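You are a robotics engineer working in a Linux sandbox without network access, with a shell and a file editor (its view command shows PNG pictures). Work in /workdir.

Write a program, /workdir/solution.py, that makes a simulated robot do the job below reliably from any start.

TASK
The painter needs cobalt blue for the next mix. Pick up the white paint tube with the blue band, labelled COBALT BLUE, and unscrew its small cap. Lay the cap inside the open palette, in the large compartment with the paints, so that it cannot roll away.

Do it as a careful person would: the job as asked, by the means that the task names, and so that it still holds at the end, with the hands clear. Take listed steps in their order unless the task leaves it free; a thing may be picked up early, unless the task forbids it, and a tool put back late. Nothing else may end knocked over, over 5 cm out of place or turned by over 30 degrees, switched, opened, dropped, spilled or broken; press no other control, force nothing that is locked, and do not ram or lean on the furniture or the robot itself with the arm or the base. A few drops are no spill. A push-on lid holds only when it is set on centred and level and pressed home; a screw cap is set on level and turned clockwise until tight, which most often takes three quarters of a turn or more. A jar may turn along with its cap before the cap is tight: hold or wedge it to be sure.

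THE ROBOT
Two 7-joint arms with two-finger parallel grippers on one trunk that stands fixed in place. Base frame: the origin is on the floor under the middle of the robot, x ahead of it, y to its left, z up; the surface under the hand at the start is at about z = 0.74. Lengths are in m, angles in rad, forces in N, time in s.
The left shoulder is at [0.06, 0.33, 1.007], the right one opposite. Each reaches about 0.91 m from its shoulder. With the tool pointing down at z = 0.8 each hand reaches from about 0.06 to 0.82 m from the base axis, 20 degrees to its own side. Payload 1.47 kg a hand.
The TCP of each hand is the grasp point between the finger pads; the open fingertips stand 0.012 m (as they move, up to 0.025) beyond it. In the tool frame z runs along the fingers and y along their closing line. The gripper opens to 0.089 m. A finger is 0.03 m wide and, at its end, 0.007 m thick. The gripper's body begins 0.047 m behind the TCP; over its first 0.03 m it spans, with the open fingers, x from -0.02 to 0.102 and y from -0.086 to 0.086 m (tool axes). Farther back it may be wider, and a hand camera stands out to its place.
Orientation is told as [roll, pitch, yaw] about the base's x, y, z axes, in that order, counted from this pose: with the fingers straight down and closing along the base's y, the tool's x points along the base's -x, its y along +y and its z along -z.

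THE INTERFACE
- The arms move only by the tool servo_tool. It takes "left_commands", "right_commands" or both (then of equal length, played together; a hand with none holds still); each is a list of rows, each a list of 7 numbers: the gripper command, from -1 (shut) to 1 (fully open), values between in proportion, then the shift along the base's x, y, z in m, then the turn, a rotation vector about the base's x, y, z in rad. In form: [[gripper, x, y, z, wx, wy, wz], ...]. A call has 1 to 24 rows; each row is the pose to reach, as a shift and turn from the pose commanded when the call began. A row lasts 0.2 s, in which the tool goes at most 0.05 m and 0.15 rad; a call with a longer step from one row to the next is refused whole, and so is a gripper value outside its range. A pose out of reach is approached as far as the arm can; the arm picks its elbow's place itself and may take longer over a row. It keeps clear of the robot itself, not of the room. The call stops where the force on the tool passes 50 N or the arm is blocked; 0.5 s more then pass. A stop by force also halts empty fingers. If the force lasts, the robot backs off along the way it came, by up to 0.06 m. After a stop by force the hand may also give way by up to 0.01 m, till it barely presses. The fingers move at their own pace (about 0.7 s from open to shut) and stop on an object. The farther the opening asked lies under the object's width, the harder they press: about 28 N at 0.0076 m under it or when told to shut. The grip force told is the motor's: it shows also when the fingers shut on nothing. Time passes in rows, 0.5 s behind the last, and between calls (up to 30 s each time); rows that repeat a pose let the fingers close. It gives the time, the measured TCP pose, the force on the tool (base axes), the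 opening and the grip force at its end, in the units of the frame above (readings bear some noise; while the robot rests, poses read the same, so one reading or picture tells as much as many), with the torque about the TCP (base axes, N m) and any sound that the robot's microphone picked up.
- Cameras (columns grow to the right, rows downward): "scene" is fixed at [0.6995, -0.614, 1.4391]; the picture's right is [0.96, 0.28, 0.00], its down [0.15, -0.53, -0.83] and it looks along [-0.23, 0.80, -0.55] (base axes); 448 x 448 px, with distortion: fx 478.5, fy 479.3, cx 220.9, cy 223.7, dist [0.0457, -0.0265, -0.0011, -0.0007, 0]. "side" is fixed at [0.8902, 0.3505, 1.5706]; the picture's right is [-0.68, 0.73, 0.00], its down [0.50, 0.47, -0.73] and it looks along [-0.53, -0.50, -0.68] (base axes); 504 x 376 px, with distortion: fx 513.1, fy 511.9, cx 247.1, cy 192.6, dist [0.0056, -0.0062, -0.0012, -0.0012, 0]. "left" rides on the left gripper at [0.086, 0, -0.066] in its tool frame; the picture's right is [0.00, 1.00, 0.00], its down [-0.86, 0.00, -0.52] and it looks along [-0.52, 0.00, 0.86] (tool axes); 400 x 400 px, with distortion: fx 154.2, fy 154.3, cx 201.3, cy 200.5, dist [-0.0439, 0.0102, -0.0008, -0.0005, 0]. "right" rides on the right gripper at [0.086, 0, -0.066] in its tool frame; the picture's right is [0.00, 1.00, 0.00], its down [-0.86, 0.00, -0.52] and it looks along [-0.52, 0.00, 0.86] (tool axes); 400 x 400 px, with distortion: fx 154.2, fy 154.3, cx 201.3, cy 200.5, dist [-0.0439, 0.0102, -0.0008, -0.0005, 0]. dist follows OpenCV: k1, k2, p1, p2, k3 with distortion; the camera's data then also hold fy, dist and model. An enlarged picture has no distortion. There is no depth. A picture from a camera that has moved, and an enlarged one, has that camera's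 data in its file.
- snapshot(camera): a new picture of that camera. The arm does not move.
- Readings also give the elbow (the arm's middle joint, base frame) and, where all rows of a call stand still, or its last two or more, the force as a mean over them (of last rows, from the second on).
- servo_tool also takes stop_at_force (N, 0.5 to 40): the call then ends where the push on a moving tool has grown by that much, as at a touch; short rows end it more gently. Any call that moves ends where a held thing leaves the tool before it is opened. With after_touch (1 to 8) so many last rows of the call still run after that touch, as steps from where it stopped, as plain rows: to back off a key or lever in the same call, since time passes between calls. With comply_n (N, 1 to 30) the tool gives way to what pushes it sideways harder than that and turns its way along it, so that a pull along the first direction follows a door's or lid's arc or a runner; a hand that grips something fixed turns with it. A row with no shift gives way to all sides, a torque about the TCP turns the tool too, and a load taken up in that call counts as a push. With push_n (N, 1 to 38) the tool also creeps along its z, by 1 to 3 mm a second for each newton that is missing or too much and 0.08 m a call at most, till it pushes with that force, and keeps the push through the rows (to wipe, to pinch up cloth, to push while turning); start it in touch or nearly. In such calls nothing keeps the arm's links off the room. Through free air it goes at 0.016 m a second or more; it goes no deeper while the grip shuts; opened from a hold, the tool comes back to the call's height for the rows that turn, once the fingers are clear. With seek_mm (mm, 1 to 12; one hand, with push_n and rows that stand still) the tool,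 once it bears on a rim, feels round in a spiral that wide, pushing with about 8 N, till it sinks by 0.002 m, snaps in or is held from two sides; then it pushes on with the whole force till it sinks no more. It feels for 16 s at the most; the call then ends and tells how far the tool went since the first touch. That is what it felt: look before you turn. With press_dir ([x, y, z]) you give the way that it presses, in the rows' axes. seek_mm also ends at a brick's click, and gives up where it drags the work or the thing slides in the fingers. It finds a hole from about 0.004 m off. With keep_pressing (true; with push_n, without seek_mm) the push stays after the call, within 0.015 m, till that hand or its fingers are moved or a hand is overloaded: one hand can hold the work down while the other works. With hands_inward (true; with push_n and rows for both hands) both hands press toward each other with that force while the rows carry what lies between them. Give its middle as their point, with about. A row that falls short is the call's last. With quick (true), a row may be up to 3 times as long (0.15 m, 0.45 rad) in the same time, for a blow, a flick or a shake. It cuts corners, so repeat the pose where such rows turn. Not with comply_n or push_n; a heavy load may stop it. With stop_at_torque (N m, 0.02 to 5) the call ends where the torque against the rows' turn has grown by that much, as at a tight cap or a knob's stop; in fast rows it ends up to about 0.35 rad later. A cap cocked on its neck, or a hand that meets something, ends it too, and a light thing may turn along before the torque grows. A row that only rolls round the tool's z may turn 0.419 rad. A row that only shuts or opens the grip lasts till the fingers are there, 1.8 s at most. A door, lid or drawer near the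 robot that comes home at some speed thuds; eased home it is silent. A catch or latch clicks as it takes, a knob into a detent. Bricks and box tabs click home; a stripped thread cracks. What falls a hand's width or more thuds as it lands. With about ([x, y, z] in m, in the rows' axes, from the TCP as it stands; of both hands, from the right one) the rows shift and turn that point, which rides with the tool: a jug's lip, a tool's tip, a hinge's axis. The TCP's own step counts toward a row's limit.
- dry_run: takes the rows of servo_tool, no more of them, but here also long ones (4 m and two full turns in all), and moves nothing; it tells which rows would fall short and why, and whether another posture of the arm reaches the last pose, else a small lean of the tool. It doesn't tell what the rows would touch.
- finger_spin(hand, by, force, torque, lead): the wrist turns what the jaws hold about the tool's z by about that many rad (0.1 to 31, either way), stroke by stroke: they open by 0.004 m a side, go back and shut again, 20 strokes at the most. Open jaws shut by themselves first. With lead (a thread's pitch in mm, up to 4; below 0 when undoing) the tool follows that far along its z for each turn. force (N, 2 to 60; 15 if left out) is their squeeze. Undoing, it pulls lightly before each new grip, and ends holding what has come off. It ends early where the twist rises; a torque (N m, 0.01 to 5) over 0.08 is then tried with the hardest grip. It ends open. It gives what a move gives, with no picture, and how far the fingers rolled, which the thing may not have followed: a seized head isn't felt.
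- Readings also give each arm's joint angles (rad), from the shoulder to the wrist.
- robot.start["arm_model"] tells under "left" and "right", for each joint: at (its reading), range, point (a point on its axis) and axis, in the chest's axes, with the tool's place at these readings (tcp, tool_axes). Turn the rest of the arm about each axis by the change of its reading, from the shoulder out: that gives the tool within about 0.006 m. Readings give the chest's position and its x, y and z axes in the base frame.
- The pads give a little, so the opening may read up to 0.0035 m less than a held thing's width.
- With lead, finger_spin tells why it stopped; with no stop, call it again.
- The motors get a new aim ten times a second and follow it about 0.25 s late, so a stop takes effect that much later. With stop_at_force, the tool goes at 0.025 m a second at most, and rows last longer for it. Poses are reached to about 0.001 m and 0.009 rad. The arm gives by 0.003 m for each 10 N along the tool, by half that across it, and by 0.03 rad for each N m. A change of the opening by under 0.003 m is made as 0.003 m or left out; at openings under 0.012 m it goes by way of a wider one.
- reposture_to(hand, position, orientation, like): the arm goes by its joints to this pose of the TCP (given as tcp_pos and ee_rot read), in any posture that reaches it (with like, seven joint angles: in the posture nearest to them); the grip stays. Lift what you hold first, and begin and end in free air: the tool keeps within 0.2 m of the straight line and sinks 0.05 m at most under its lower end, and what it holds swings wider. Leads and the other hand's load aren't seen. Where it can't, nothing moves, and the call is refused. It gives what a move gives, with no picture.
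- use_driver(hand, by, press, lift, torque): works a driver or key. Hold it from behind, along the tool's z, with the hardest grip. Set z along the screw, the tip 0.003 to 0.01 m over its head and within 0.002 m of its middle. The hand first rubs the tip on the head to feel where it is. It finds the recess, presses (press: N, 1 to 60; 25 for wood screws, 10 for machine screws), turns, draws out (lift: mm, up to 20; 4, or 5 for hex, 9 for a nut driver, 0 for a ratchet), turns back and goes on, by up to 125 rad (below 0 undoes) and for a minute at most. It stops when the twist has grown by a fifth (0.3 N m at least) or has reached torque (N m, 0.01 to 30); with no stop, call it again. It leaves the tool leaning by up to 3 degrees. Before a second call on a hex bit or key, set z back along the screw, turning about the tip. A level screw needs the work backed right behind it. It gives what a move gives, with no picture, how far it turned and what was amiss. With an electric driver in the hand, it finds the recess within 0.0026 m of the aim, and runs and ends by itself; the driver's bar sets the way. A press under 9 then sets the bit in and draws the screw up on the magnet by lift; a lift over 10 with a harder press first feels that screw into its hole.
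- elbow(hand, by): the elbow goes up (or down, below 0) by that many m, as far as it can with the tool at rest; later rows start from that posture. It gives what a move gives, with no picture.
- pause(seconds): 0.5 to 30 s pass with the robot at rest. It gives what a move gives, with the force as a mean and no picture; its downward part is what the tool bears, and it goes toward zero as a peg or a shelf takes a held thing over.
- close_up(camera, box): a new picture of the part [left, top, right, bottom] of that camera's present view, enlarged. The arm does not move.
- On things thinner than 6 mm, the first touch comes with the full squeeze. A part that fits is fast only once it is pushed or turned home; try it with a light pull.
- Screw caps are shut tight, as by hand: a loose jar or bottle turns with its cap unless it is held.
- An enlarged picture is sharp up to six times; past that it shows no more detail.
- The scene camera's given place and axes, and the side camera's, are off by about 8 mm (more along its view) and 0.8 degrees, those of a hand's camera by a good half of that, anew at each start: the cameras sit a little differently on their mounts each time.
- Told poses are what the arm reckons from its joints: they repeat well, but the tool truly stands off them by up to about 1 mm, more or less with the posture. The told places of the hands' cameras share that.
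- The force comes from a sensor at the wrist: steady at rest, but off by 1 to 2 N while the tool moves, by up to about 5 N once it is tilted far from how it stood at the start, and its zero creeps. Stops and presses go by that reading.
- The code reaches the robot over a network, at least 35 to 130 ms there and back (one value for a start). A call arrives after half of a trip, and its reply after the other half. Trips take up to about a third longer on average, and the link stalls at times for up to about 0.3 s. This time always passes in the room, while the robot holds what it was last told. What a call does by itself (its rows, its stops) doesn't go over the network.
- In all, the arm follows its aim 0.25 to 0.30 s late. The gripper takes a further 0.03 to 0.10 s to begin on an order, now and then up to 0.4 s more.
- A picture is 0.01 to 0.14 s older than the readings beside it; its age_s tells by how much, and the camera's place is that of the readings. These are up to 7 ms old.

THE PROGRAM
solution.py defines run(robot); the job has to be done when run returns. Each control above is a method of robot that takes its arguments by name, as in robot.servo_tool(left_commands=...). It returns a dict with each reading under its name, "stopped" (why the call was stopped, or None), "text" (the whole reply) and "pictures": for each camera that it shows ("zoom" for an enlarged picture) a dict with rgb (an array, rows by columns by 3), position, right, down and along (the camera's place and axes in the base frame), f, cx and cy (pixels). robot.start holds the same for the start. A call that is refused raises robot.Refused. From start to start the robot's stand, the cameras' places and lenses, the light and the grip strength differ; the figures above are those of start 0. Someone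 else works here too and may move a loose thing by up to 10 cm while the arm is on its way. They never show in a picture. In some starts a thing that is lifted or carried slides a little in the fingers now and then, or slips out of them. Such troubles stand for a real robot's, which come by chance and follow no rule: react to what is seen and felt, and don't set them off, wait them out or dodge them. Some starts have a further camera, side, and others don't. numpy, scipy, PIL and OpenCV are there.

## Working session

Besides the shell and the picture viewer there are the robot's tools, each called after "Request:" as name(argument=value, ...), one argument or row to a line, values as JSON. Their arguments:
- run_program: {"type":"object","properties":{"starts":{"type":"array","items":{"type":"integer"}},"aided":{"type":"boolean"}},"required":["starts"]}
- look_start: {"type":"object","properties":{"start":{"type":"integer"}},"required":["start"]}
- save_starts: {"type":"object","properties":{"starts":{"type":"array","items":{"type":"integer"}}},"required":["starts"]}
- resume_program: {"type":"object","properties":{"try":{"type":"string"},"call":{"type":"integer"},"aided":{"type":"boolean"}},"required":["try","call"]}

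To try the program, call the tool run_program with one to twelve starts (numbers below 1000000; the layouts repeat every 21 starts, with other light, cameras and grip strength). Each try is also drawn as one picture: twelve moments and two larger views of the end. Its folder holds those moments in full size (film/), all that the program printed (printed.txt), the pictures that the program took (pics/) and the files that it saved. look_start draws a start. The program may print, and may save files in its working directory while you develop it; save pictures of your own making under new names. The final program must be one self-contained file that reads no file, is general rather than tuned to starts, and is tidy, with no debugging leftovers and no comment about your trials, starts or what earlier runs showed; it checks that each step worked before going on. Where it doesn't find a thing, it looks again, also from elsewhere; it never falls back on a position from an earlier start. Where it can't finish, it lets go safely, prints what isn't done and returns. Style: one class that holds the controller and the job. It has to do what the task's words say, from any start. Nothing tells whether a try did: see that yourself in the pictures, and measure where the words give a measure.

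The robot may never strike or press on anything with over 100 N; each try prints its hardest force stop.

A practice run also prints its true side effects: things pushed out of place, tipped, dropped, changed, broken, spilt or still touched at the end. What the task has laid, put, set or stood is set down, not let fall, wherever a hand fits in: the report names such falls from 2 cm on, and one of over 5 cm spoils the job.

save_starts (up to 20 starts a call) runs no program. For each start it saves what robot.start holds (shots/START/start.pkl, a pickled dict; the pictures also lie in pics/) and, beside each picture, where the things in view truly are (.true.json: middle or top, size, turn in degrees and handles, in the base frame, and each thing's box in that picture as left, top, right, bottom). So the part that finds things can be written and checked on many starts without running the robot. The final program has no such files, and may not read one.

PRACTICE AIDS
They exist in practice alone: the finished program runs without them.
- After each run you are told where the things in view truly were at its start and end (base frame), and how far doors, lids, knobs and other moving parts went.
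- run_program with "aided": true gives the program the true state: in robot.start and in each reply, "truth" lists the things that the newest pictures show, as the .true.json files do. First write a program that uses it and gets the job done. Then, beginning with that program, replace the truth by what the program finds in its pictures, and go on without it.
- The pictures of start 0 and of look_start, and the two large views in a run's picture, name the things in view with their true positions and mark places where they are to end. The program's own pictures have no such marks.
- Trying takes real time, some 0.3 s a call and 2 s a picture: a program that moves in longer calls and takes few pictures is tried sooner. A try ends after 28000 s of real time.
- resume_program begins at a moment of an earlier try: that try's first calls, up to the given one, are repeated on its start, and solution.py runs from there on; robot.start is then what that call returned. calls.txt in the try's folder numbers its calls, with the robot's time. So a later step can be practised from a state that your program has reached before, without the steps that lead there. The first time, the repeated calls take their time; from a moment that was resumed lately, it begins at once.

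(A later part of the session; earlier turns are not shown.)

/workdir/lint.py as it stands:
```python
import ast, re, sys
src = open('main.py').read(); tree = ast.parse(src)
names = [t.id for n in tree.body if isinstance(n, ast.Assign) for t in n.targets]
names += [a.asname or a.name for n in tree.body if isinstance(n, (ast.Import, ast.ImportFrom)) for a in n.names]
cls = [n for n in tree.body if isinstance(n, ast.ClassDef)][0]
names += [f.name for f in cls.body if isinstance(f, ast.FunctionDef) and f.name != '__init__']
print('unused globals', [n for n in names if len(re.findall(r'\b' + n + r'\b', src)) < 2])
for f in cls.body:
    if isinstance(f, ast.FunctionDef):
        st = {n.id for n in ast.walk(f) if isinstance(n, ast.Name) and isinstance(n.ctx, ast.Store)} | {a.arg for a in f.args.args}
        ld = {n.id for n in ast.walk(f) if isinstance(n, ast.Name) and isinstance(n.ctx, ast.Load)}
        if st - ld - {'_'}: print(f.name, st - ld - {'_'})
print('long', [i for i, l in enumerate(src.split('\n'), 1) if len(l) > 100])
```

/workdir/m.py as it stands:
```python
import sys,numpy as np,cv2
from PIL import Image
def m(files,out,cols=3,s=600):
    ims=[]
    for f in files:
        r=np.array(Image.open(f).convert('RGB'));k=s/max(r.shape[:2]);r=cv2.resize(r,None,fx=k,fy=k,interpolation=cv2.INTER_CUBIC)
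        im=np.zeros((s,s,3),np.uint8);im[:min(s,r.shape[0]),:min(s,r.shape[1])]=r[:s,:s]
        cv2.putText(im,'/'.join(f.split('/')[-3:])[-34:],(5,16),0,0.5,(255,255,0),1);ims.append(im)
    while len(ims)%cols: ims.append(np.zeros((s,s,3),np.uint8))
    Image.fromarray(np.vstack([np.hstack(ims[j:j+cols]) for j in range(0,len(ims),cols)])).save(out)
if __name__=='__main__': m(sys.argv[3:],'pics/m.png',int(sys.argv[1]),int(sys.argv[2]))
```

View /workdir/pics/m.png

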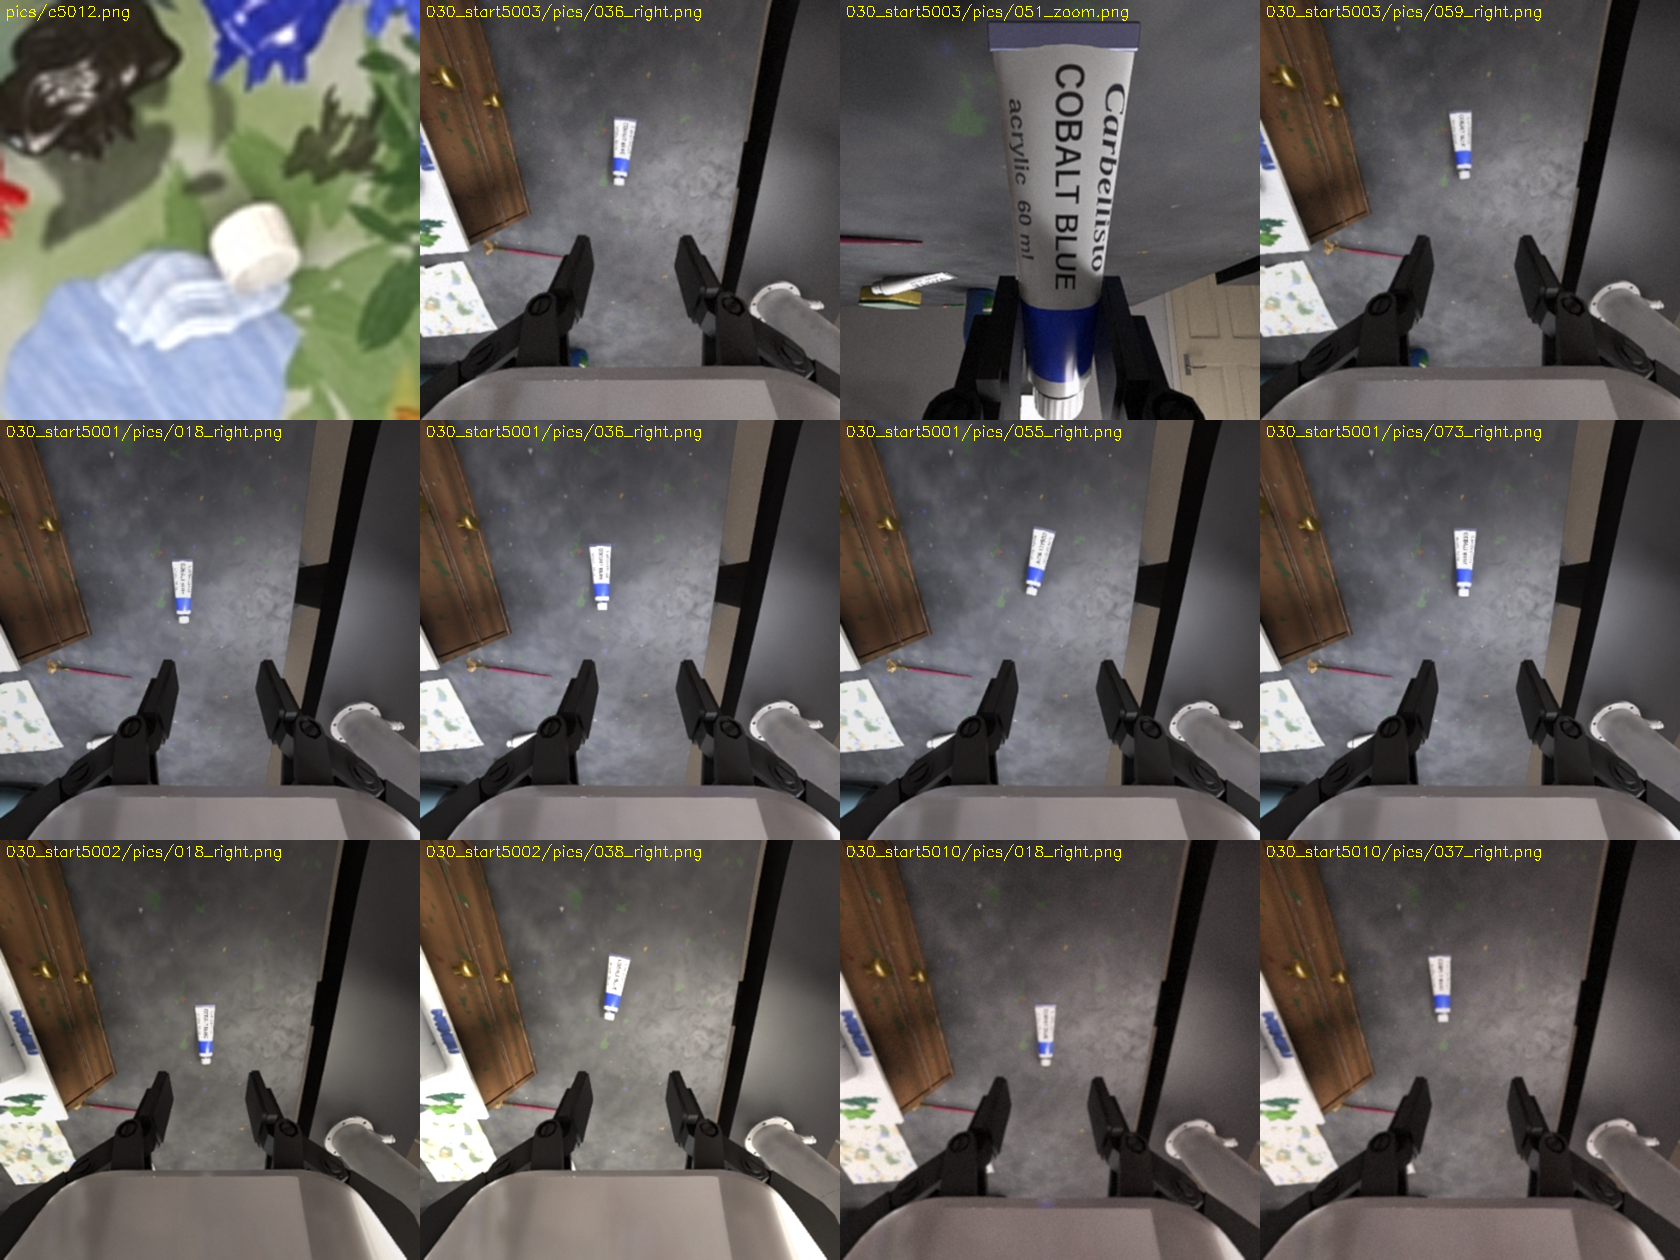

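Request:
run_program(
  starts=[70001,70002,70003,70004,70005,70006,70007,70008,70009,70010,70011,70012],
)

```text
start 70001: the program ran to its end; ended at 162 s after 65 calls; force stops 0; side effects: none; picture: runs/031_start70001/film.png
truly, at the start (base frame, m): paint tube middle [0.43, 0.004, 0.748], turned -180.0 degrees; tube cap middle [0.43, 0.059, 0.756], turned -180.0 degrees
truly, at the end (base frame, m): paint tube middle [0.43, 0.005, 0.748], turned 179.0 degrees; water mister middle [0.57, 0.54, 0.852], turned -90.0 degrees; rigger brush middle [0.761, -0.257, 0.914], turned 5.0 degrees; paint tube middle [0.636, 0.384, 0.748], turned 98.0 degrees; detail brush middle [0.769, -0.266, 0.901], turned 5.0 degrees; round brush middle [0.772, -0.246, 0.901], turned 5.0 degrees
truly, parts that move: upper paint drawer slides from 0 (shut) to 155 (open) mm: 0 at the start, 0 to 0 on the way, 0 at the end; palette lid turns from 0 (shut) to 109 (open) degrees: 109 at the start, 109 to 109 on the way, 109 at the end; lower paint drawer slides from 0 (shut) to 155 (open) mm: 0 at the start, 0 to 0 on the way, 0 at the end; bucket handle turns from -36 (shut) to 100 (open) degrees: -36 at the start, -36 to -36 on the way, -36 at the end; easel frame turns from 0 (shut) to 7 (open) degrees: 0 at the start, 0 to 0 on the way, 0 at the end
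Done: the cap is unscrewed and lies in the palette's large compartment.

start 70002: the program ran to its end; ended at 160 s after 63 calls; force stops 0; side effects: none; picture: runs/031_start70002/film.png
truly, at the start (base frame, m): paint tube middle [0.48, 0.004, 0.748], turned -180.0 degrees; tube cap middle [0.48, 0.059, 0.756], turned -180.0 degrees
truly, at the end (base frame, m): paint tube middle [0.481, 0.005, 0.748], turned 180.0 degrees; water mister trigger middle [0.62, 0.57, 0.92], turned to -0.0 degrees (shut 0.0, open 20.0); water mister middle [0.62, 0.54, 0.852], turned -90.0 degrees; rigger brush middle [0.811, -0.259, 0.914], turned 5.0 degrees; paint tube middle [0.686, 0.384, 0.748], turned 98.0 degrees
truly, parts that move: upper paint drawer slides from 0 (shut) to 155 (open) mm: 0 at the start, 0 to 0 on the way, 0 at the end; palette lid turns from 0 (shut) to 109 (open) degrees: 109 at the start, 109 to 109 on the way, 109 at the end; lower paint drawer slides from 0 (shut) to 155 (open) mm: 0 at the start, 0 to 0 on the way, 0 at the end; water mister trigger turns from 0 (shut) to 20 (open) degrees: -0 at the start, -0 to -0 on the way, -0 at the end; bucket handle turns from -36 (shut) to 100 (open) degrees: -36 at the start, -36 to -36 on the way, -36 at the end
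Done: the cap is unscrewed and lies in the palette's large compartment.

start 70003: the program ran to its end; ended at 156 s after 63 calls; force stops 0; side effects: none; picture: runs/031_start70003/film.png
truly, at the start (base frame, m): paint tube middle [0.43, 0.054, 0.748], turned -180.0 degrees; tube cap middle [0.43, 0.109, 0.756], turned -180.0 degrees
truly, at the end (base frame, m): paint tube middle [0.43, 0.055, 0.748], turned 180.0 degrees; water mister middle [0.57, 0.59, 0.852], turned -90.0 degrees; rigger brush middle [0.761, -0.208, 0.914], turned 5.0 degrees; paint tube middle [0.636, 0.434, 0.748], turned 98.0 degrees; detail brush middle [0.769, -0.218, 0.901], turned 5.0 degrees; round brush middle [0.771, -0.198, 0.901], turned 5.0 degrees
truly, parts that move: upper paint drawer slides from 0 (shut) to 155 (open) mm: 0 at the start, 0 to 0 on the way, 0 at the end; palette lid turns from 0 (shut) to 109 (open) degrees: 109 at the start, 109 to 109 on the way, 109 at the end; lower paint drawer slides from 0 (shut) to 155 (open) mm: 0 at the start, 0 to 0 on the way, 0 at the end; easel frame turns from 0 (shut) to 7 (open) degrees: 0 at the start, 0 to 0 on the way, 0 at the end; bucket handle turns from -36 (shut) to 100 (open) degrees: -36 at the start, -36 to -36 on the way, -36 at the end
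Done: the cap is unscrewed and lies in the palette's large compartment.

start 70004: the program ran to its end; ended at 156 s after 63 calls; force stops 0; side effects: none; picture: runs/031_start70004/film.png
truly, at the start (base frame, m): paint tube middle [0.43, 0.004, 0.748], turned -180.0 degrees; tube cap middle [0.43, 0.059, 0.756], turned -180.0 degrees
truly, at the end (base frame, m): paint tube middle [0.431, 0.004, 0.748], turned -180.0 degrees; water mister middle [0.57, 0.54, 0.852], turned -90.0 degrees; rigger brush middle [0.761, -0.257, 0.914], turned 5.0 degrees; paint tube middle [0.636, 0.384, 0.748], turned 98.0 degrees; detail brush middle [0.769, -0.266, 0.901], turned 5.0 degrees; round brush middle [0.772, -0.246, 0.901], turned 5.0 degrees; tube cap middle [0.69, 0.392, 0.756], turned 98.0 degrees
truly, parts that move: upper paint drawer slides from 0 (shut) to 155 (open) mm: 0 at the start, 0 to 0 on the way, 0 at the end; palette lid turns from 0 (shut) to 109 (open) degrees: 109 at the start, 109 to 109 on the way, 109 at the end; lower paint drawer slides from 0 (shut) to 155 (open) mm: 0 at the start, 0 to 0 on the way, 0 at the end; bucket handle turns from -36 (shut) to 100 (open) degrees: -36 at the start, -36 to -36 on the way, -36 at the end; easel frame turns from 0 (shut) to 7 (open) degrees: 0 at the start, 0 to 0 on the way, 0 at the end
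Done: the cap is unscrewed and lies in the palette's large compartment.

start 70005: the program ran to its end; ended at 153 s after 63 calls; force stops 0; side effects: none; picture: runs/031_start70005/film.png
truly, at the start (base frame, m): paint tube middle [0.43, 0.054, 0.748], turned -180.0 degrees; tube cap middle [0.43, 0.109, 0.756], turned -180.0 degrees; palette middle [0.762, -0.071, 0.909], turned -175.0 degrees; rigger brush middle [0.761, -0.207, 0.914], turned 5.0 degrees; test board middle [0.755, -0.037, 0.89], turned -175.0 degrees
truly, at the end (base frame, m): paint tube middle [0.43, 0.054, 0.748], turned -180.0 degrees; water mister middle [0.57, 0.59, 0.852], turned -90.0 degrees; rigger brush middle [0.76, -0.208, 0.914], turned 5.0 degrees; paint tube middle [0.636, 0.434, 0.748], turned 98.0 degrees; detail brush middle [0.768, -0.217, 0.901], turned 5.0 degrees; round brush middle [0.77, -0.197, 0.901], turned 5.0 degrees
truly, parts that move: upper paint drawer slides from 0 (shut) to 155 (open) mm: 0 at the start, 0 to 0 on the way, 0 at the end; palette lid turns from 0 (shut) to 109 (open) degrees: 109 at the start, 109 to 109 on the way, 109 at the end; lower paint drawer slides from 0 (shut) to 155 (open) mm: 0 at the start, 0 to 0 on the way, 0 at the end; easel frame turns from 0 (shut) to 7 (open) degrees: 0 at the start, 0 to 0 on the way, 0 at the end; bucket handle turns from -36 (shut) to 100 (open) degrees: -36 at the start, -36 to -36 on the way, -36 at the end
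Done: the cap is unscrewed and lies in the palette's large compartment.

start 70006: the program ran to its end; ended at 154 s after 61 calls; force stops 0; side effects: none; picture: runs/031_start70006/film.png
truly, at the start (base frame, m): paint tube middle [0.43, 0.004, 0.748], turned -180.0 degrees; tube cap middle [0.43, 0.059, 0.756], turned -180.0 degrees
truly, at the end (base frame, m): paint tube middle [0.421, -0.02, 0.748], turned -172.0 degrees; water mister middle [0.57, 0.54, 0.852], turned -90.0 degrees; rigger brush middle [0.761, -0.257, 0.914], turned 5.0 degrees; paint tube middle [0.636, 0.384, 0.748], turned 98.0 degrees; detail brush middle [0.769, -0.266, 0.901], turned 5.0 degrees; round brush middle [0.772, -0.246, 0.901], turned 5.0 degrees; tube cap middle [0.69, 0.392, 0.756], turned 98.0 degrees
truly, parts that move: upper paint drawer slides from 0 (shut) to 155 (open) mm: 0 at the start, 0 to 0 on the way, 0 at the end; palette lid turns from 0 (shut) to 109 (open) degrees: 109 at the start, 109 to 109 on the way, 109 at the end; lower paint drawer slides from 0 (shut) to 155 (open) mm: 0 at the start, 0 to 0 on the way, 0 at the end; bucket handle turns from -36 (shut) to 100 (open) degrees: -36 at the start, -36 to -36 on the way, -36 at the end; easel frame turns from 0 (shut) to 7 (open) degrees: 0 at the start, 0 to 0 on the way, 0 at the end
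Done: the cap is unscrewed and lies in the palette's large compartment.

start 70007: the program ran to its end; ended at 158 s after 63 calls; force stops 0; side effects: none; picture: runs/031_start70007/film.png
truly, at the start (base frame, m): paint tube middle [0.43, 0.004, 0.748], turned -180.0 degrees; tube cap middle [0.43, 0.059, 0.756], turned -180.0 degrees; rigger brush middle [0.761, -0.257, 0.914], turned 5.0 degrees; detail brush middle [0.769, -0.266, 0.901], turned 5.0 degrees; round brush middle [0.772, -0.246, 0.901], turned 5.0 degrees; palette middle [0.762, -0.121, 0.909], turned -175.0 degrees; test board middle [0.755, -0.087, 0.89], turned -175.0 degrees; upper paint drawer middle [0.735, -0.091, 0.835], slid to 0.0 (shut 0.0, open 0.155)
truly, at the end (base frame, m): paint tube middle [0.429, 0.004, 0.748], turned -180.0 degrees; water mister middle [0.57, 0.54, 0.852], turned -90.0 degrees; rigger brush middle [0.761, -0.257, 0.914], turned 5.0 degrees; paint tube middle [0.636, 0.384, 0.748], turned 98.0 degrees; detail brush middle [0.769, -0.266, 0.901], turned 5.0 degrees; round brush middle [0.772, -0.246, 0.901], turned 5.0 degrees; tube cap middle [0.731, -0.105, 0.903], turned -32.0 degrees; tube cap middle [0.69, 0.392, 0.756], turned 98.0 degrees
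truly, parts that move: upper paint drawer slides from 0 (shut) to 155 (open) mm: 0 at the start, 0 to 0 on the way, 0 at the end; palette lid turns from 0 (shut) to 109 (open) degrees: 109 at the start, 109 to 109 on the way, 109 at the end; lower paint drawer slides from 0 (shut) to 155 (open) mm: 0 at the start, 0 to 0 on the way, 0 at the end; bucket handle turns from -36 (shut) to 100 (open) degrees: -36 at the start, -36 to -36 on the way, -36 at the end
Done: the cap is unscrewed and lies in the palette's large compartment.

start 70008: the program ran to its end; ended at 162 s after 65 calls; force stops 0; side effects: none; picture: runs/031_start70008/film.png
truly, at the start (base frame, m): paint tube middle [0.43, 0.004, 0.748], turned -180.0 degrees
truly, at the end (base frame, m): paint tube middle [0.429, 0.004, 0.748], turned 180.0 degrees; water mister middle [0.57, 0.54, 0.852], turned -90.0 degrees; rigger brush middle [0.761, -0.257, 0.914], turned 5.0 degrees; paint tube middle [0.636, 0.384, 0.748], turned 98.0 degrees; detail brush middle [0.769, -0.266, 0.901], turned 5.0 degrees; round brush middle [0.772, -0.246, 0.901], turned 5.0 degrees
truly, parts that move: upper paint drawer slides from 0 (shut) to 155 (open) mm: 0 at the start, 0 to 0 on the way, 0 at the end; palette lid turns from 0 (shut) to 109 (open) degrees: 109 at the start, 109 to 109 on the way, 109 at the end; lower paint drawer slides from 0 (shut) to 155 (open) mm: 0 at the start, 0 to 0 on the way, 0 at the end; bucket handle turns from -36 (shut) to 100 (open) degrees: -36 at the start, -36 to -36 on the way, -36 at the end; easel frame turns from 0 (shut) to 7 (open) degrees: 0 at the start, 0 to 0 on the way, 0 at the end
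Done: the cap is unscrewed and lies in the palette's large compartment.

start 70009: the program ran to its end; ended at 145 s after 65 calls; force stops 0; side effects: none; picture: runs/031_start70009/film.png
truly, at the start (base frame, m): paint tube middle [0.43, 0.004, 0.748], turned -180.0 degrees; tube cap middle [0.43, 0.059, 0.756], turned -180.0 degrees; water mister trigger middle [0.57, 0.57, 0.92], turned to -0.0 degrees (shut 0.0, open 20.0)
truly, at the end (base frame, m): paint tube middle [0.43, 0.005, 0.748], turned 180.0 degrees; water mister middle [0.57, 0.54, 0.852], turned -90.0 degrees; rigger brush middle [0.761, -0.257, 0.914], turned 5.0 degrees; paint tube middle [0.636, 0.384, 0.748], turned 98.0 degrees; detail brush middle [0.769, -0.266, 0.901], turned 5.0 degrees; round brush middle [0.772, -0.246, 0.901], turned 5.0 degrees; tube cap middle [0.69, 0.392, 0.756], turned 98.0 degrees
truly, parts that move: water mister trigger turns from 0 (shut) to 20 (open) degrees: -0 at the start, -0 to -0 on the way, -0 at the end; upper paint drawer slides from 0 (shut) to 155 (open) mm: 0 at the start, 0 to 0 on the way, 0 at the end; palette lid turns from 0 (shut) to 109 (open) degrees: 109 at the start, 109 to 109 on the way, 109 at the end; lower paint drawer slides from 0 (shut) to 155 (open) mm: 0 at the start, 0 to 0 on the way, 0 at the end; bucket handle turns from -36 (shut) to 100 (open) degrees: -36 at the start, -36 to -36 on the way, -36 at the end; easel frame turns from 0 (shut) to 7 (open) degrees: 0 at the start, 0 to 0 on the way, 0 at the end
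Done: the cap is unscrewed and lies in the palette's large compartment.

start 70010: the program ran to its end; ended at 157 s after 65 calls; force stops 0; side effects: none; picture: runs/031_start70010/film.png
truly, at the start (base frame, m): paint tube middle [0.43, 0.004, 0.748], turned -180.0 degrees; tube cap middle [0.43, 0.059, 0.756], turned -180.0 degrees
truly, at the end (base frame, m): paint tube middle [0.43, 0.005, 0.748], turned -180.0 degrees; water mister middle [0.57, 0.54, 0.852], turned -90.0 degrees; rigger brush middle [0.761, -0.257, 0.914], turned 5.0 degrees; paint tube middle [0.636, 0.384, 0.748], turned 98.0 degrees; detail brush middle [0.769, -0.266, 0.901], turned 5.0 degrees; round brush middle [0.772, -0.246, 0.901], turned 5.0 degrees; tube cap middle [0.733, -0.104, 0.903], turned -21.0 degrees; tube cap middle [0.69, 0.392, 0.756], turned 98.0 degrees
truly, parts that move: upper paint drawer slides from 0 (shut) to 155 (open) mm: 0 at the start, 0 to 0 on the way, 0 at the end; palette lid turns from 0 (shut) to 109 (open) degrees: 109 at the start, 109 to 109 on the way, 109 at the end; lower paint drawer slides from 0 (shut) to 155 (open) mm: 0 at the start, 0 to 0 on the way, 0 at the end; bucket handle turns from -36 (shut) to 100 (open) degrees: -36 at the start, -36 to -36 on the way, -36 at the end
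Done: the cap is unscrewed and lies in the palette's large compartment.

start 70011: the program ran to its end; ended at 157 s after 63 calls; force stops 0; side effects: none; picture: runs/031_start70011/film.png
truly, at the start (base frame, m): paint tube middle [0.43, 0.004, 0.748], turned -180.0 degrees; tube cap middle [0.43, 0.059, 0.756], turned -180.0 degrees
truly, at the end (base frame, m): paint tube middle [0.43, 0.005, 0.748], turned 179.0 degrees; water mister middle [0.57, 0.54, 0.852], turned -90.0 degrees; rigger brush middle [0.761, -0.257, 0.914], turned 5.0 degrees; paint tube middle [0.636, 0.384, 0.748], turned 98.0 degrees; detail brush middle [0.769, -0.266, 0.901], turned 5.0 degrees; round brush middle [0.772, -0.246, 0.901], turned 5.0 degrees
truly, parts that move: upper paint drawer slides from 0 (shut) to 155 (open) mm: 0 at the start, 0 to 0 on the way, 0 at the end; palette lid turns from 0 (shut) to 109 (open) degrees: 109 at the start, 109 to 109 on the way, 109 at the end; lower paint drawer slides from 0 (shut) to 155 (open) mm: 0 at the start, 0 to 0 on the way, 0 at the end; bucket handle turns from -36 (shut) to 100 (open) degrees: -36 at the start, -36 to -36 on the way, -36 at the end; easel frame turns from 0 (shut) to 7 (open) degrees: 0 at the start, 0 to 0 on the way, 0 at the end
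Done: the cap is unscrewed and lies in the palette's large compartment.

start 70012: the program ran to its end; ended at 157 s after 63 calls; force stops 0; side effects: none; picture: runs/031_start70012/film.png
truly, at the start (base frame, m): paint tube middle [0.43, 0.004, 0.748], turned -180.0 degrees; tube cap middle [0.43, 0.059, 0.756], turned -180.0 degrees
truly, at the end (base frame, m): paint tube middle [0.43, 0.005, 0.748], turned 180.0 degrees; water mister trigger middle [0.57, 0.57, 0.92], turned to -0.0 degrees (shut 0.0, open 20.0); water mister middle [0.57, 0.54, 0.852], turned -90.0 degrees; rigger brush middle [0.761, -0.259, 0.914], turned 5.0 degrees; detail brush middle [0.769, -0.268, 0.901], turned 5.0 degrees; paint tube middle [0.636, 0.384, 0.748], turned 98.0 degrees; round brush middle [0.771, -0.248, 0.901], turned 5.0 degrees; tube cap middle [0.728, -0.107, 0.903], turned -42.0 degrees; tube cap middle [0.69, 0.392, 0.756], turned 98.0 degrees; palette middle [0.76, -0.122, 0.909], turned -175.0 degrees
truly, parts that move: upper paint drawer slides from 0 (shut) to 155 (open) mm: 0 at the start, 0 to 0 on the way, 0 at the end; palette lid turns from 0 (shut) to 109 (open) degrees: 109 at the start, 109 to 109 on the way, 109 at the end; lower paint drawer slides from 0 (shut) to 155 (open) mm: 0 at the start, 0 to 0 on the way, 0 at the end; water mister trigger turns from 0 (shut) to 20 (open) degrees: -0 at the start, -0 to -0 on the way, -0 at the end; bucket handle turns from -36 (shut) to 100 (open) degrees: -36 at the start, -36 to -36 on the way, -36 at the end
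Done: the cap is unscrewed and lies in the palette's large compartment.
```

```bash
cd /workdir && python3 story.py 'runs/031_*'; python3 m.py 4 350 $(for d in runs/031_*; do ls $d/pics/*_zoom.png | tail -1; done) && cp pics/m.png pics/ends.png; awk '{printf "%s:%s ", $2, substr($4,1,3)}' runs/031_start70006/calls.txt | cut -c350-
```

```text
start70001 .... P012 T019@29ddddH034cccc L P080 | spin ['120.6'] pause [] 
start70002 .... P012 T018@29ddddH034cccc L P078 | spin ['117.4'] pause [] 
start70003 .... P012 T018@28ddddH034cccc L P078 | spin ['114.9'] pause [] 
start70004 .... P012 T018@28ddddH034cccc L P077 | spin ['114.4'] pause [] 
start70005 .... P012 T018@27ddddH034cccc L P076 | spin ['115.0'] pause [] 
start70006 .... P012 T018@28ddddH034cccc L P075 | spin ['116.7'] pause [] 
start70007 .... P012 T018@28ddddH034cccc L P078 | spin ['116.7'] pause [] 
start70008 .... P012 T018@27ddddH034cccc L P079 | spin ['119.9'] pause [] 
start70009 .... P012 T018@27ddddH034cccc L P080 | spin ['104.9'] pause [] 
start70010 .... P012 T018@27ddddH034cccc L P079 | spin ['116.3'] pause [] 
start70011 .... P012 T018@28ddddH034cccc L P077 | spin ['116.7'] pause [] 
start70012 .... P012 T018@27ddddH034cccc L P077 | spin ['115.5'] pause [] 
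0:ser 67.3:ser 68.7:ser 116.7:fin 118.5:ser 119.7:ser 121.3:ser 123.7:ser 124.9:ser 126.3:ser 129.9:ser 133.7:ser 137.3:ser 140.1:ser 140.2:sna 142.2:ser 145.2:ser 146.2:ser 147.6:ser 150.4:ser 150.5:clo 153.5:ser 
```

View /workdir/pics/ends.png

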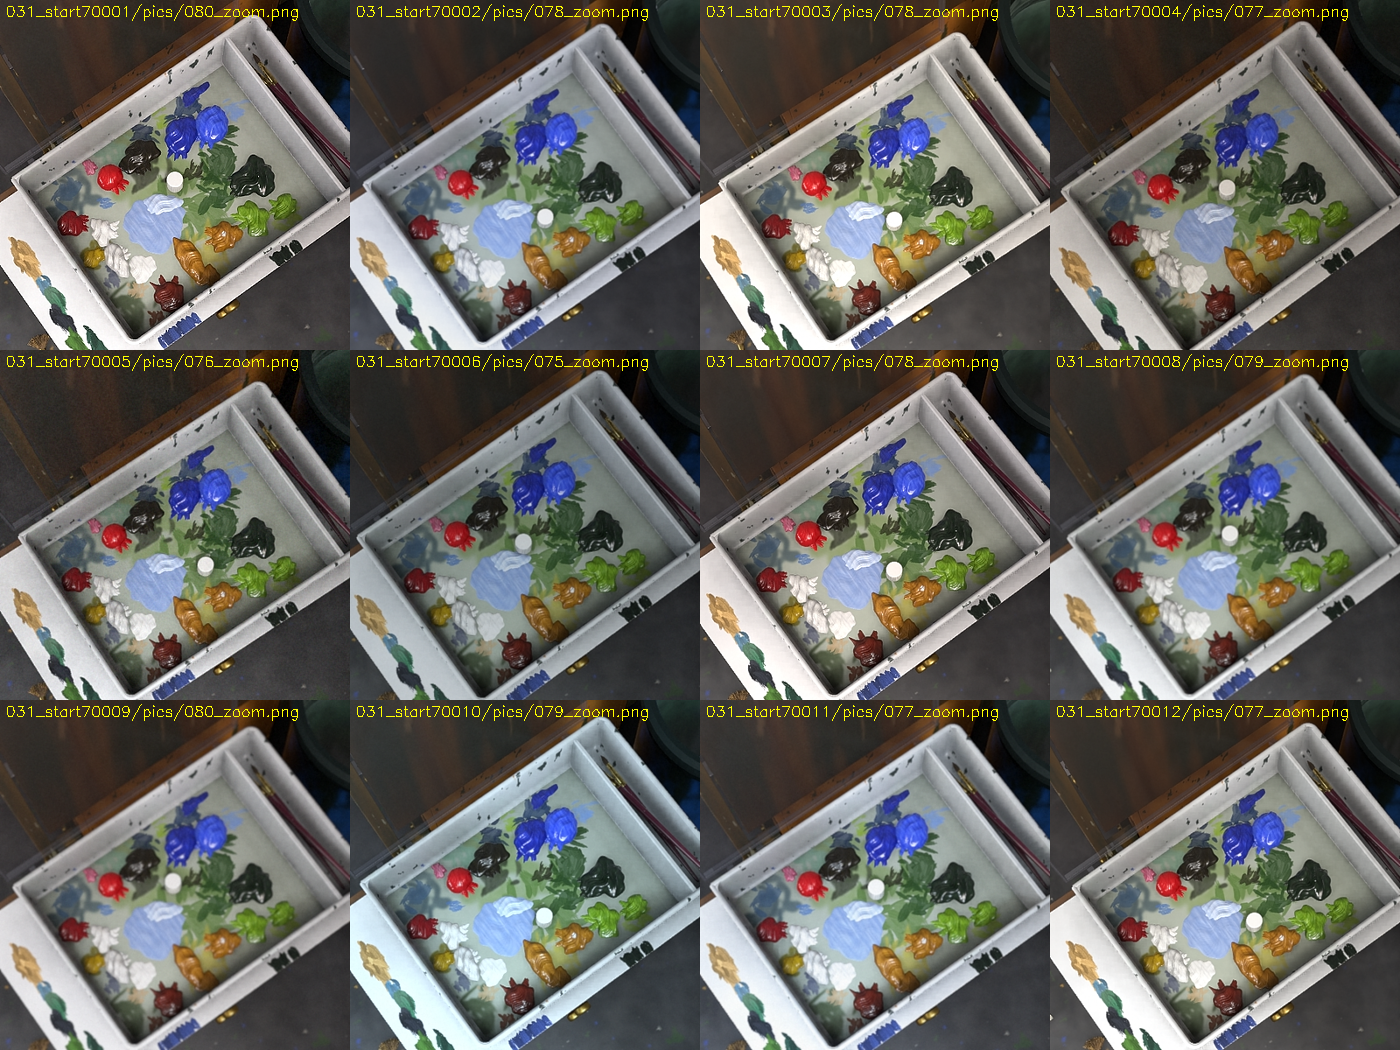

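```bash
cd /workdir && sed -n 42,49p runs/031_start70006/calls.txt; cat > solution.py <<'EOF'
def run(robot):
    s = robot.start
    print({k: s[k] for k in s if k.startswith('right_') and 'joint' not in k and 'elbow' not in k}, s['stopped'], s.get('heard'))
    r = robot.snapshot(camera='right')
    print([(t['name'], t['centre'], t['yaw'], t['tilt']) for t in r['truth'] if 'tube' in t['name']])
EOF
```

```text
42 68.7 s servo_tool
43 116.7 s finger_spin
44 118.5 s servo_tool
45 119.7 s servo_tool
46 121.3 s servo_tool
47 123.7 s servo_tool
48 124.9 s servo_tool
49 126.3 s servo_tool
```

Request:
resume_program(
  try="031_start70006",
  call=47,
  aided=true,
)

```text
start 70006: the program ran to its end; ended at 124 s after 1 calls; force stops 0; side effects: tube cobalt/cap is still touched; picture: runs/032_start70006/film.png
truly, at the start (base frame, m): paint tube middle [0.43, 0.004, 0.748], turned -180.0 degrees; tube cap middle [0.43, 0.059, 0.756], turned -180.0 degrees
truly, at the end (base frame, m): paint tube middle [0.421, -0.02, 0.748], turned -172.0 degrees; tube cap middle [0.437, 0.236, 0.901], turned 177.0 degrees; fan stippler brush middle [0.655, 0.185, 0.744], turned -8.0 degrees; paint tube middle [0.636, 0.384, 0.748], turned 98.0 degrees; water mister middle [0.57, 0.54, 0.852], turned -90.0 degrees; lower paint drawer middle [0.735, -0.091, 0.769], slid to 0.0 (shut 0.0, open 0.155); upper paint drawer middle [0.735, -0.091, 0.835], slid to 0.0 (shut 0.0, open 0.155); tube cap middle [0.69, 0.392, 0.756], turned 98.0 degrees; water mister trigger middle [0.57, 0.57, 0.92], turned to -0.0 degrees (shut 0.0, open 20.0); test board middle [0.755, -0.087, 0.89], turned -175.0 degrees; paint chest middle [0.767, -0.088, 0.814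], turned -175.0 degrees; palette middle [0.762, -0.121, 0.909], turned -175.0 degrees; sponge middle [0.73, 0.52, 0.756]
truly, parts that move: upper paint drawer slides from 0 (shut) to 155 (open) mm: 0 at the start, 0 to 0 on the way, 0 at the end; palette lid turns from 0 (shut) to 109 (open) degrees: 109 at the start, 109 to 109 on the way, 109 at the end; lower paint drawer slides from 0 (shut) to 155 (open) mm: 0 at the start, 0 to 0 on the way, 0 at the end; water mister trigger turns from 0 (shut) to 20 (open) degrees: -0 at the start, -0 to -0 on the way, -0 at the end
{'right_tcp_pos': [0.431, 0.0324, 0.7924], 'right_ee_rot': [-0.002, -0.002, 1.571], 'right_contact_force': [-0.2, 0.7, 0.9], 'right_ft_torque': [-0.04, 0.0, 0.0], 'right_gripper_width': 0.0216, 'right_finger_force': 0.1} stopped in row 8 (right hand): the held thing left the tool; the commanded pose is now the measured one None
[('paint tube', [0.421, -0.02, 0.748], -172.0, 82), ('tube cap', [0.437, 0.236, 0.901], 177.0, 41), ('paint tube', [0.636, 0.384, 0.748], 98.0, 82), ('tube cap', [0.69, 0.392, 0.756], 98.0, 82)]
```

Request:
resume_program(
  try="031_start70006",
  call=46,
  aided=true,
)

```text
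start 70006: the program ran to its end; ended at 121 s after 1 calls; force stops 0; side effects: tube cobalt is still touched; tube cobalt/cap is still touched; picture: runs/033_start70006/film.png
truly, at the start (base frame, m): paint tube middle [0.43, 0.004, 0.748], turned -180.0 degrees; tube cap middle [0.43, 0.059, 0.756], turned -180.0 degrees
truly, at the end (base frame, m): paint tube middle [0.436, 0.005, 0.805], turned 180.0 degrees; tube cap middle [0.437, 0.235, 0.901], turned 177.0 degrees; paint tube middle [0.636, 0.384, 0.748], turned 98.0 degrees; fan stippler brush middle [0.655, 0.185, 0.744], turned -8.0 degrees; upper paint drawer middle [0.735, -0.091, 0.835], slid to 0.0 (shut 0.0, open 0.155); lower paint drawer middle [0.735, -0.091, 0.769], slid to 0.0 (shut 0.0, open 0.155); water mister middle [0.57, 0.54, 0.852], turned -90.0 degrees; tube cap middle [0.69, 0.392, 0.756], turned 98.0 degrees; test board middle [0.755, -0.087, 0.89], turned -175.0 degrees; water mister trigger middle [0.57, 0.57, 0.92], turned to -0.0 degrees (shut 0.0, open 20.0); paint chest middle [0.767, -0.088, 0.814], turned -175.0 degrees; palette middle [0.762, -0.121, 0.909], turned -175.0 degrees; rigger brush middle [0.761, -0.257, 0.914], turned 5.0 degrees; sponge middle [0.73, 0.52, 0.756]; round brush middle [0.772, -0.246, 0.901], turned 5.0 degrees
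truly, parts that move: upper paint drawer slides from 0 (shut) to 155 (open) mm: 0 at the start, 0 to 0 on the way, 0 at the end; palette lid turns from 0 (shut) to 109 (open) degrees: 109 at the start, 109 to 109 on the way, 109 at the end; lower paint drawer slides from 0 (shut) to 155 (open) mm: 0 at the start, 0 to 0 on the way, 0 at the end; water mister trigger turns from 0 (shut) to 20 (open) degrees: -0 at the start, -0 to -0 on the way, -0 at the end
{'right_tcp_pos': [0.4364, 0.0133, 0.8381], 'right_ee_rot': [-0.004, -0.736, 1.572], 'right_contact_force': [0.0, -1.3, -1.0], 'right_ft_torque': [0.14, 0.02, -0.04], 'right_gripper_width': 0.0273, 'right_finger_force': 11.5} None None
[('paint tube', [0.436, 0.005, 0.805], 180.0, 40), ('tube cap', [0.437, 0.235, 0.901], 177.0, 41), ('paint tube', [0.636, 0.384, 0.748], 98.0, 82), ('tube cap', [0.69, 0.392, 0.756], 98.0, 82)]
```

```bash
cd /workdir && cp main.py solution.py && md5sum solution.py main_v6.py && python3 lint.py && grep -nE "truth|open\(|pickle|imwrite|sleep|print\(|#" solution.py | grep -v -- "-----" | cut -c1-140
```

```text
814b2ee57e9470eea48014b87d465f06  solution.py
814b2ee57e9470eea48014b87d465f06  main_v6.py
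unused globals []
long []
17:# The robot
20:PINCH_HEIGHT = 0.027        # of the TCP, when the fingertips just clear the surface
24:FINGERTIP_ROW = 235         # in a hand camera's picture
29:# The tube and its cap
38:GENTLE_FORCE = 11.0         # holds the open tube without pressing paint out
40:# The palette
45:CHEST_HALF = np.array([0.115, 0.2])     # of what it stands on, round the large compartment
297:        after = self.aligned(after, before)     # the palette is loose
371:        weights = [3, 3, 3, 1, 1, 1, 1]     # crimp and band show better than the shaded sides
447:        if abs(roll) > 0.3:     # roll the way that keeps the wrist within its range
669:        for roll in (np.pi, 0):     # the camera's errors cancel between opposite views
704:            self.grip("right", FIRM_OPENING)    # the jaws make no small changes directly
758:        for step in (slide, -0.009):    # back off a little if something fixed is gripped too
785:        if lean > 0.3 and self.holds_cap():     # a shallow grip: take the cap anew in the open
790:        for _ in range(2):      # a move ends early if the cap slips out
864:            print("Done: the cap is unscrewed and lies in the palette's large compartment.")
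867:            print(f"Not done: {undone} in the palette ({trouble}).")
871:            print(f"Not done: withdrawing the hands ({trouble}).")
```

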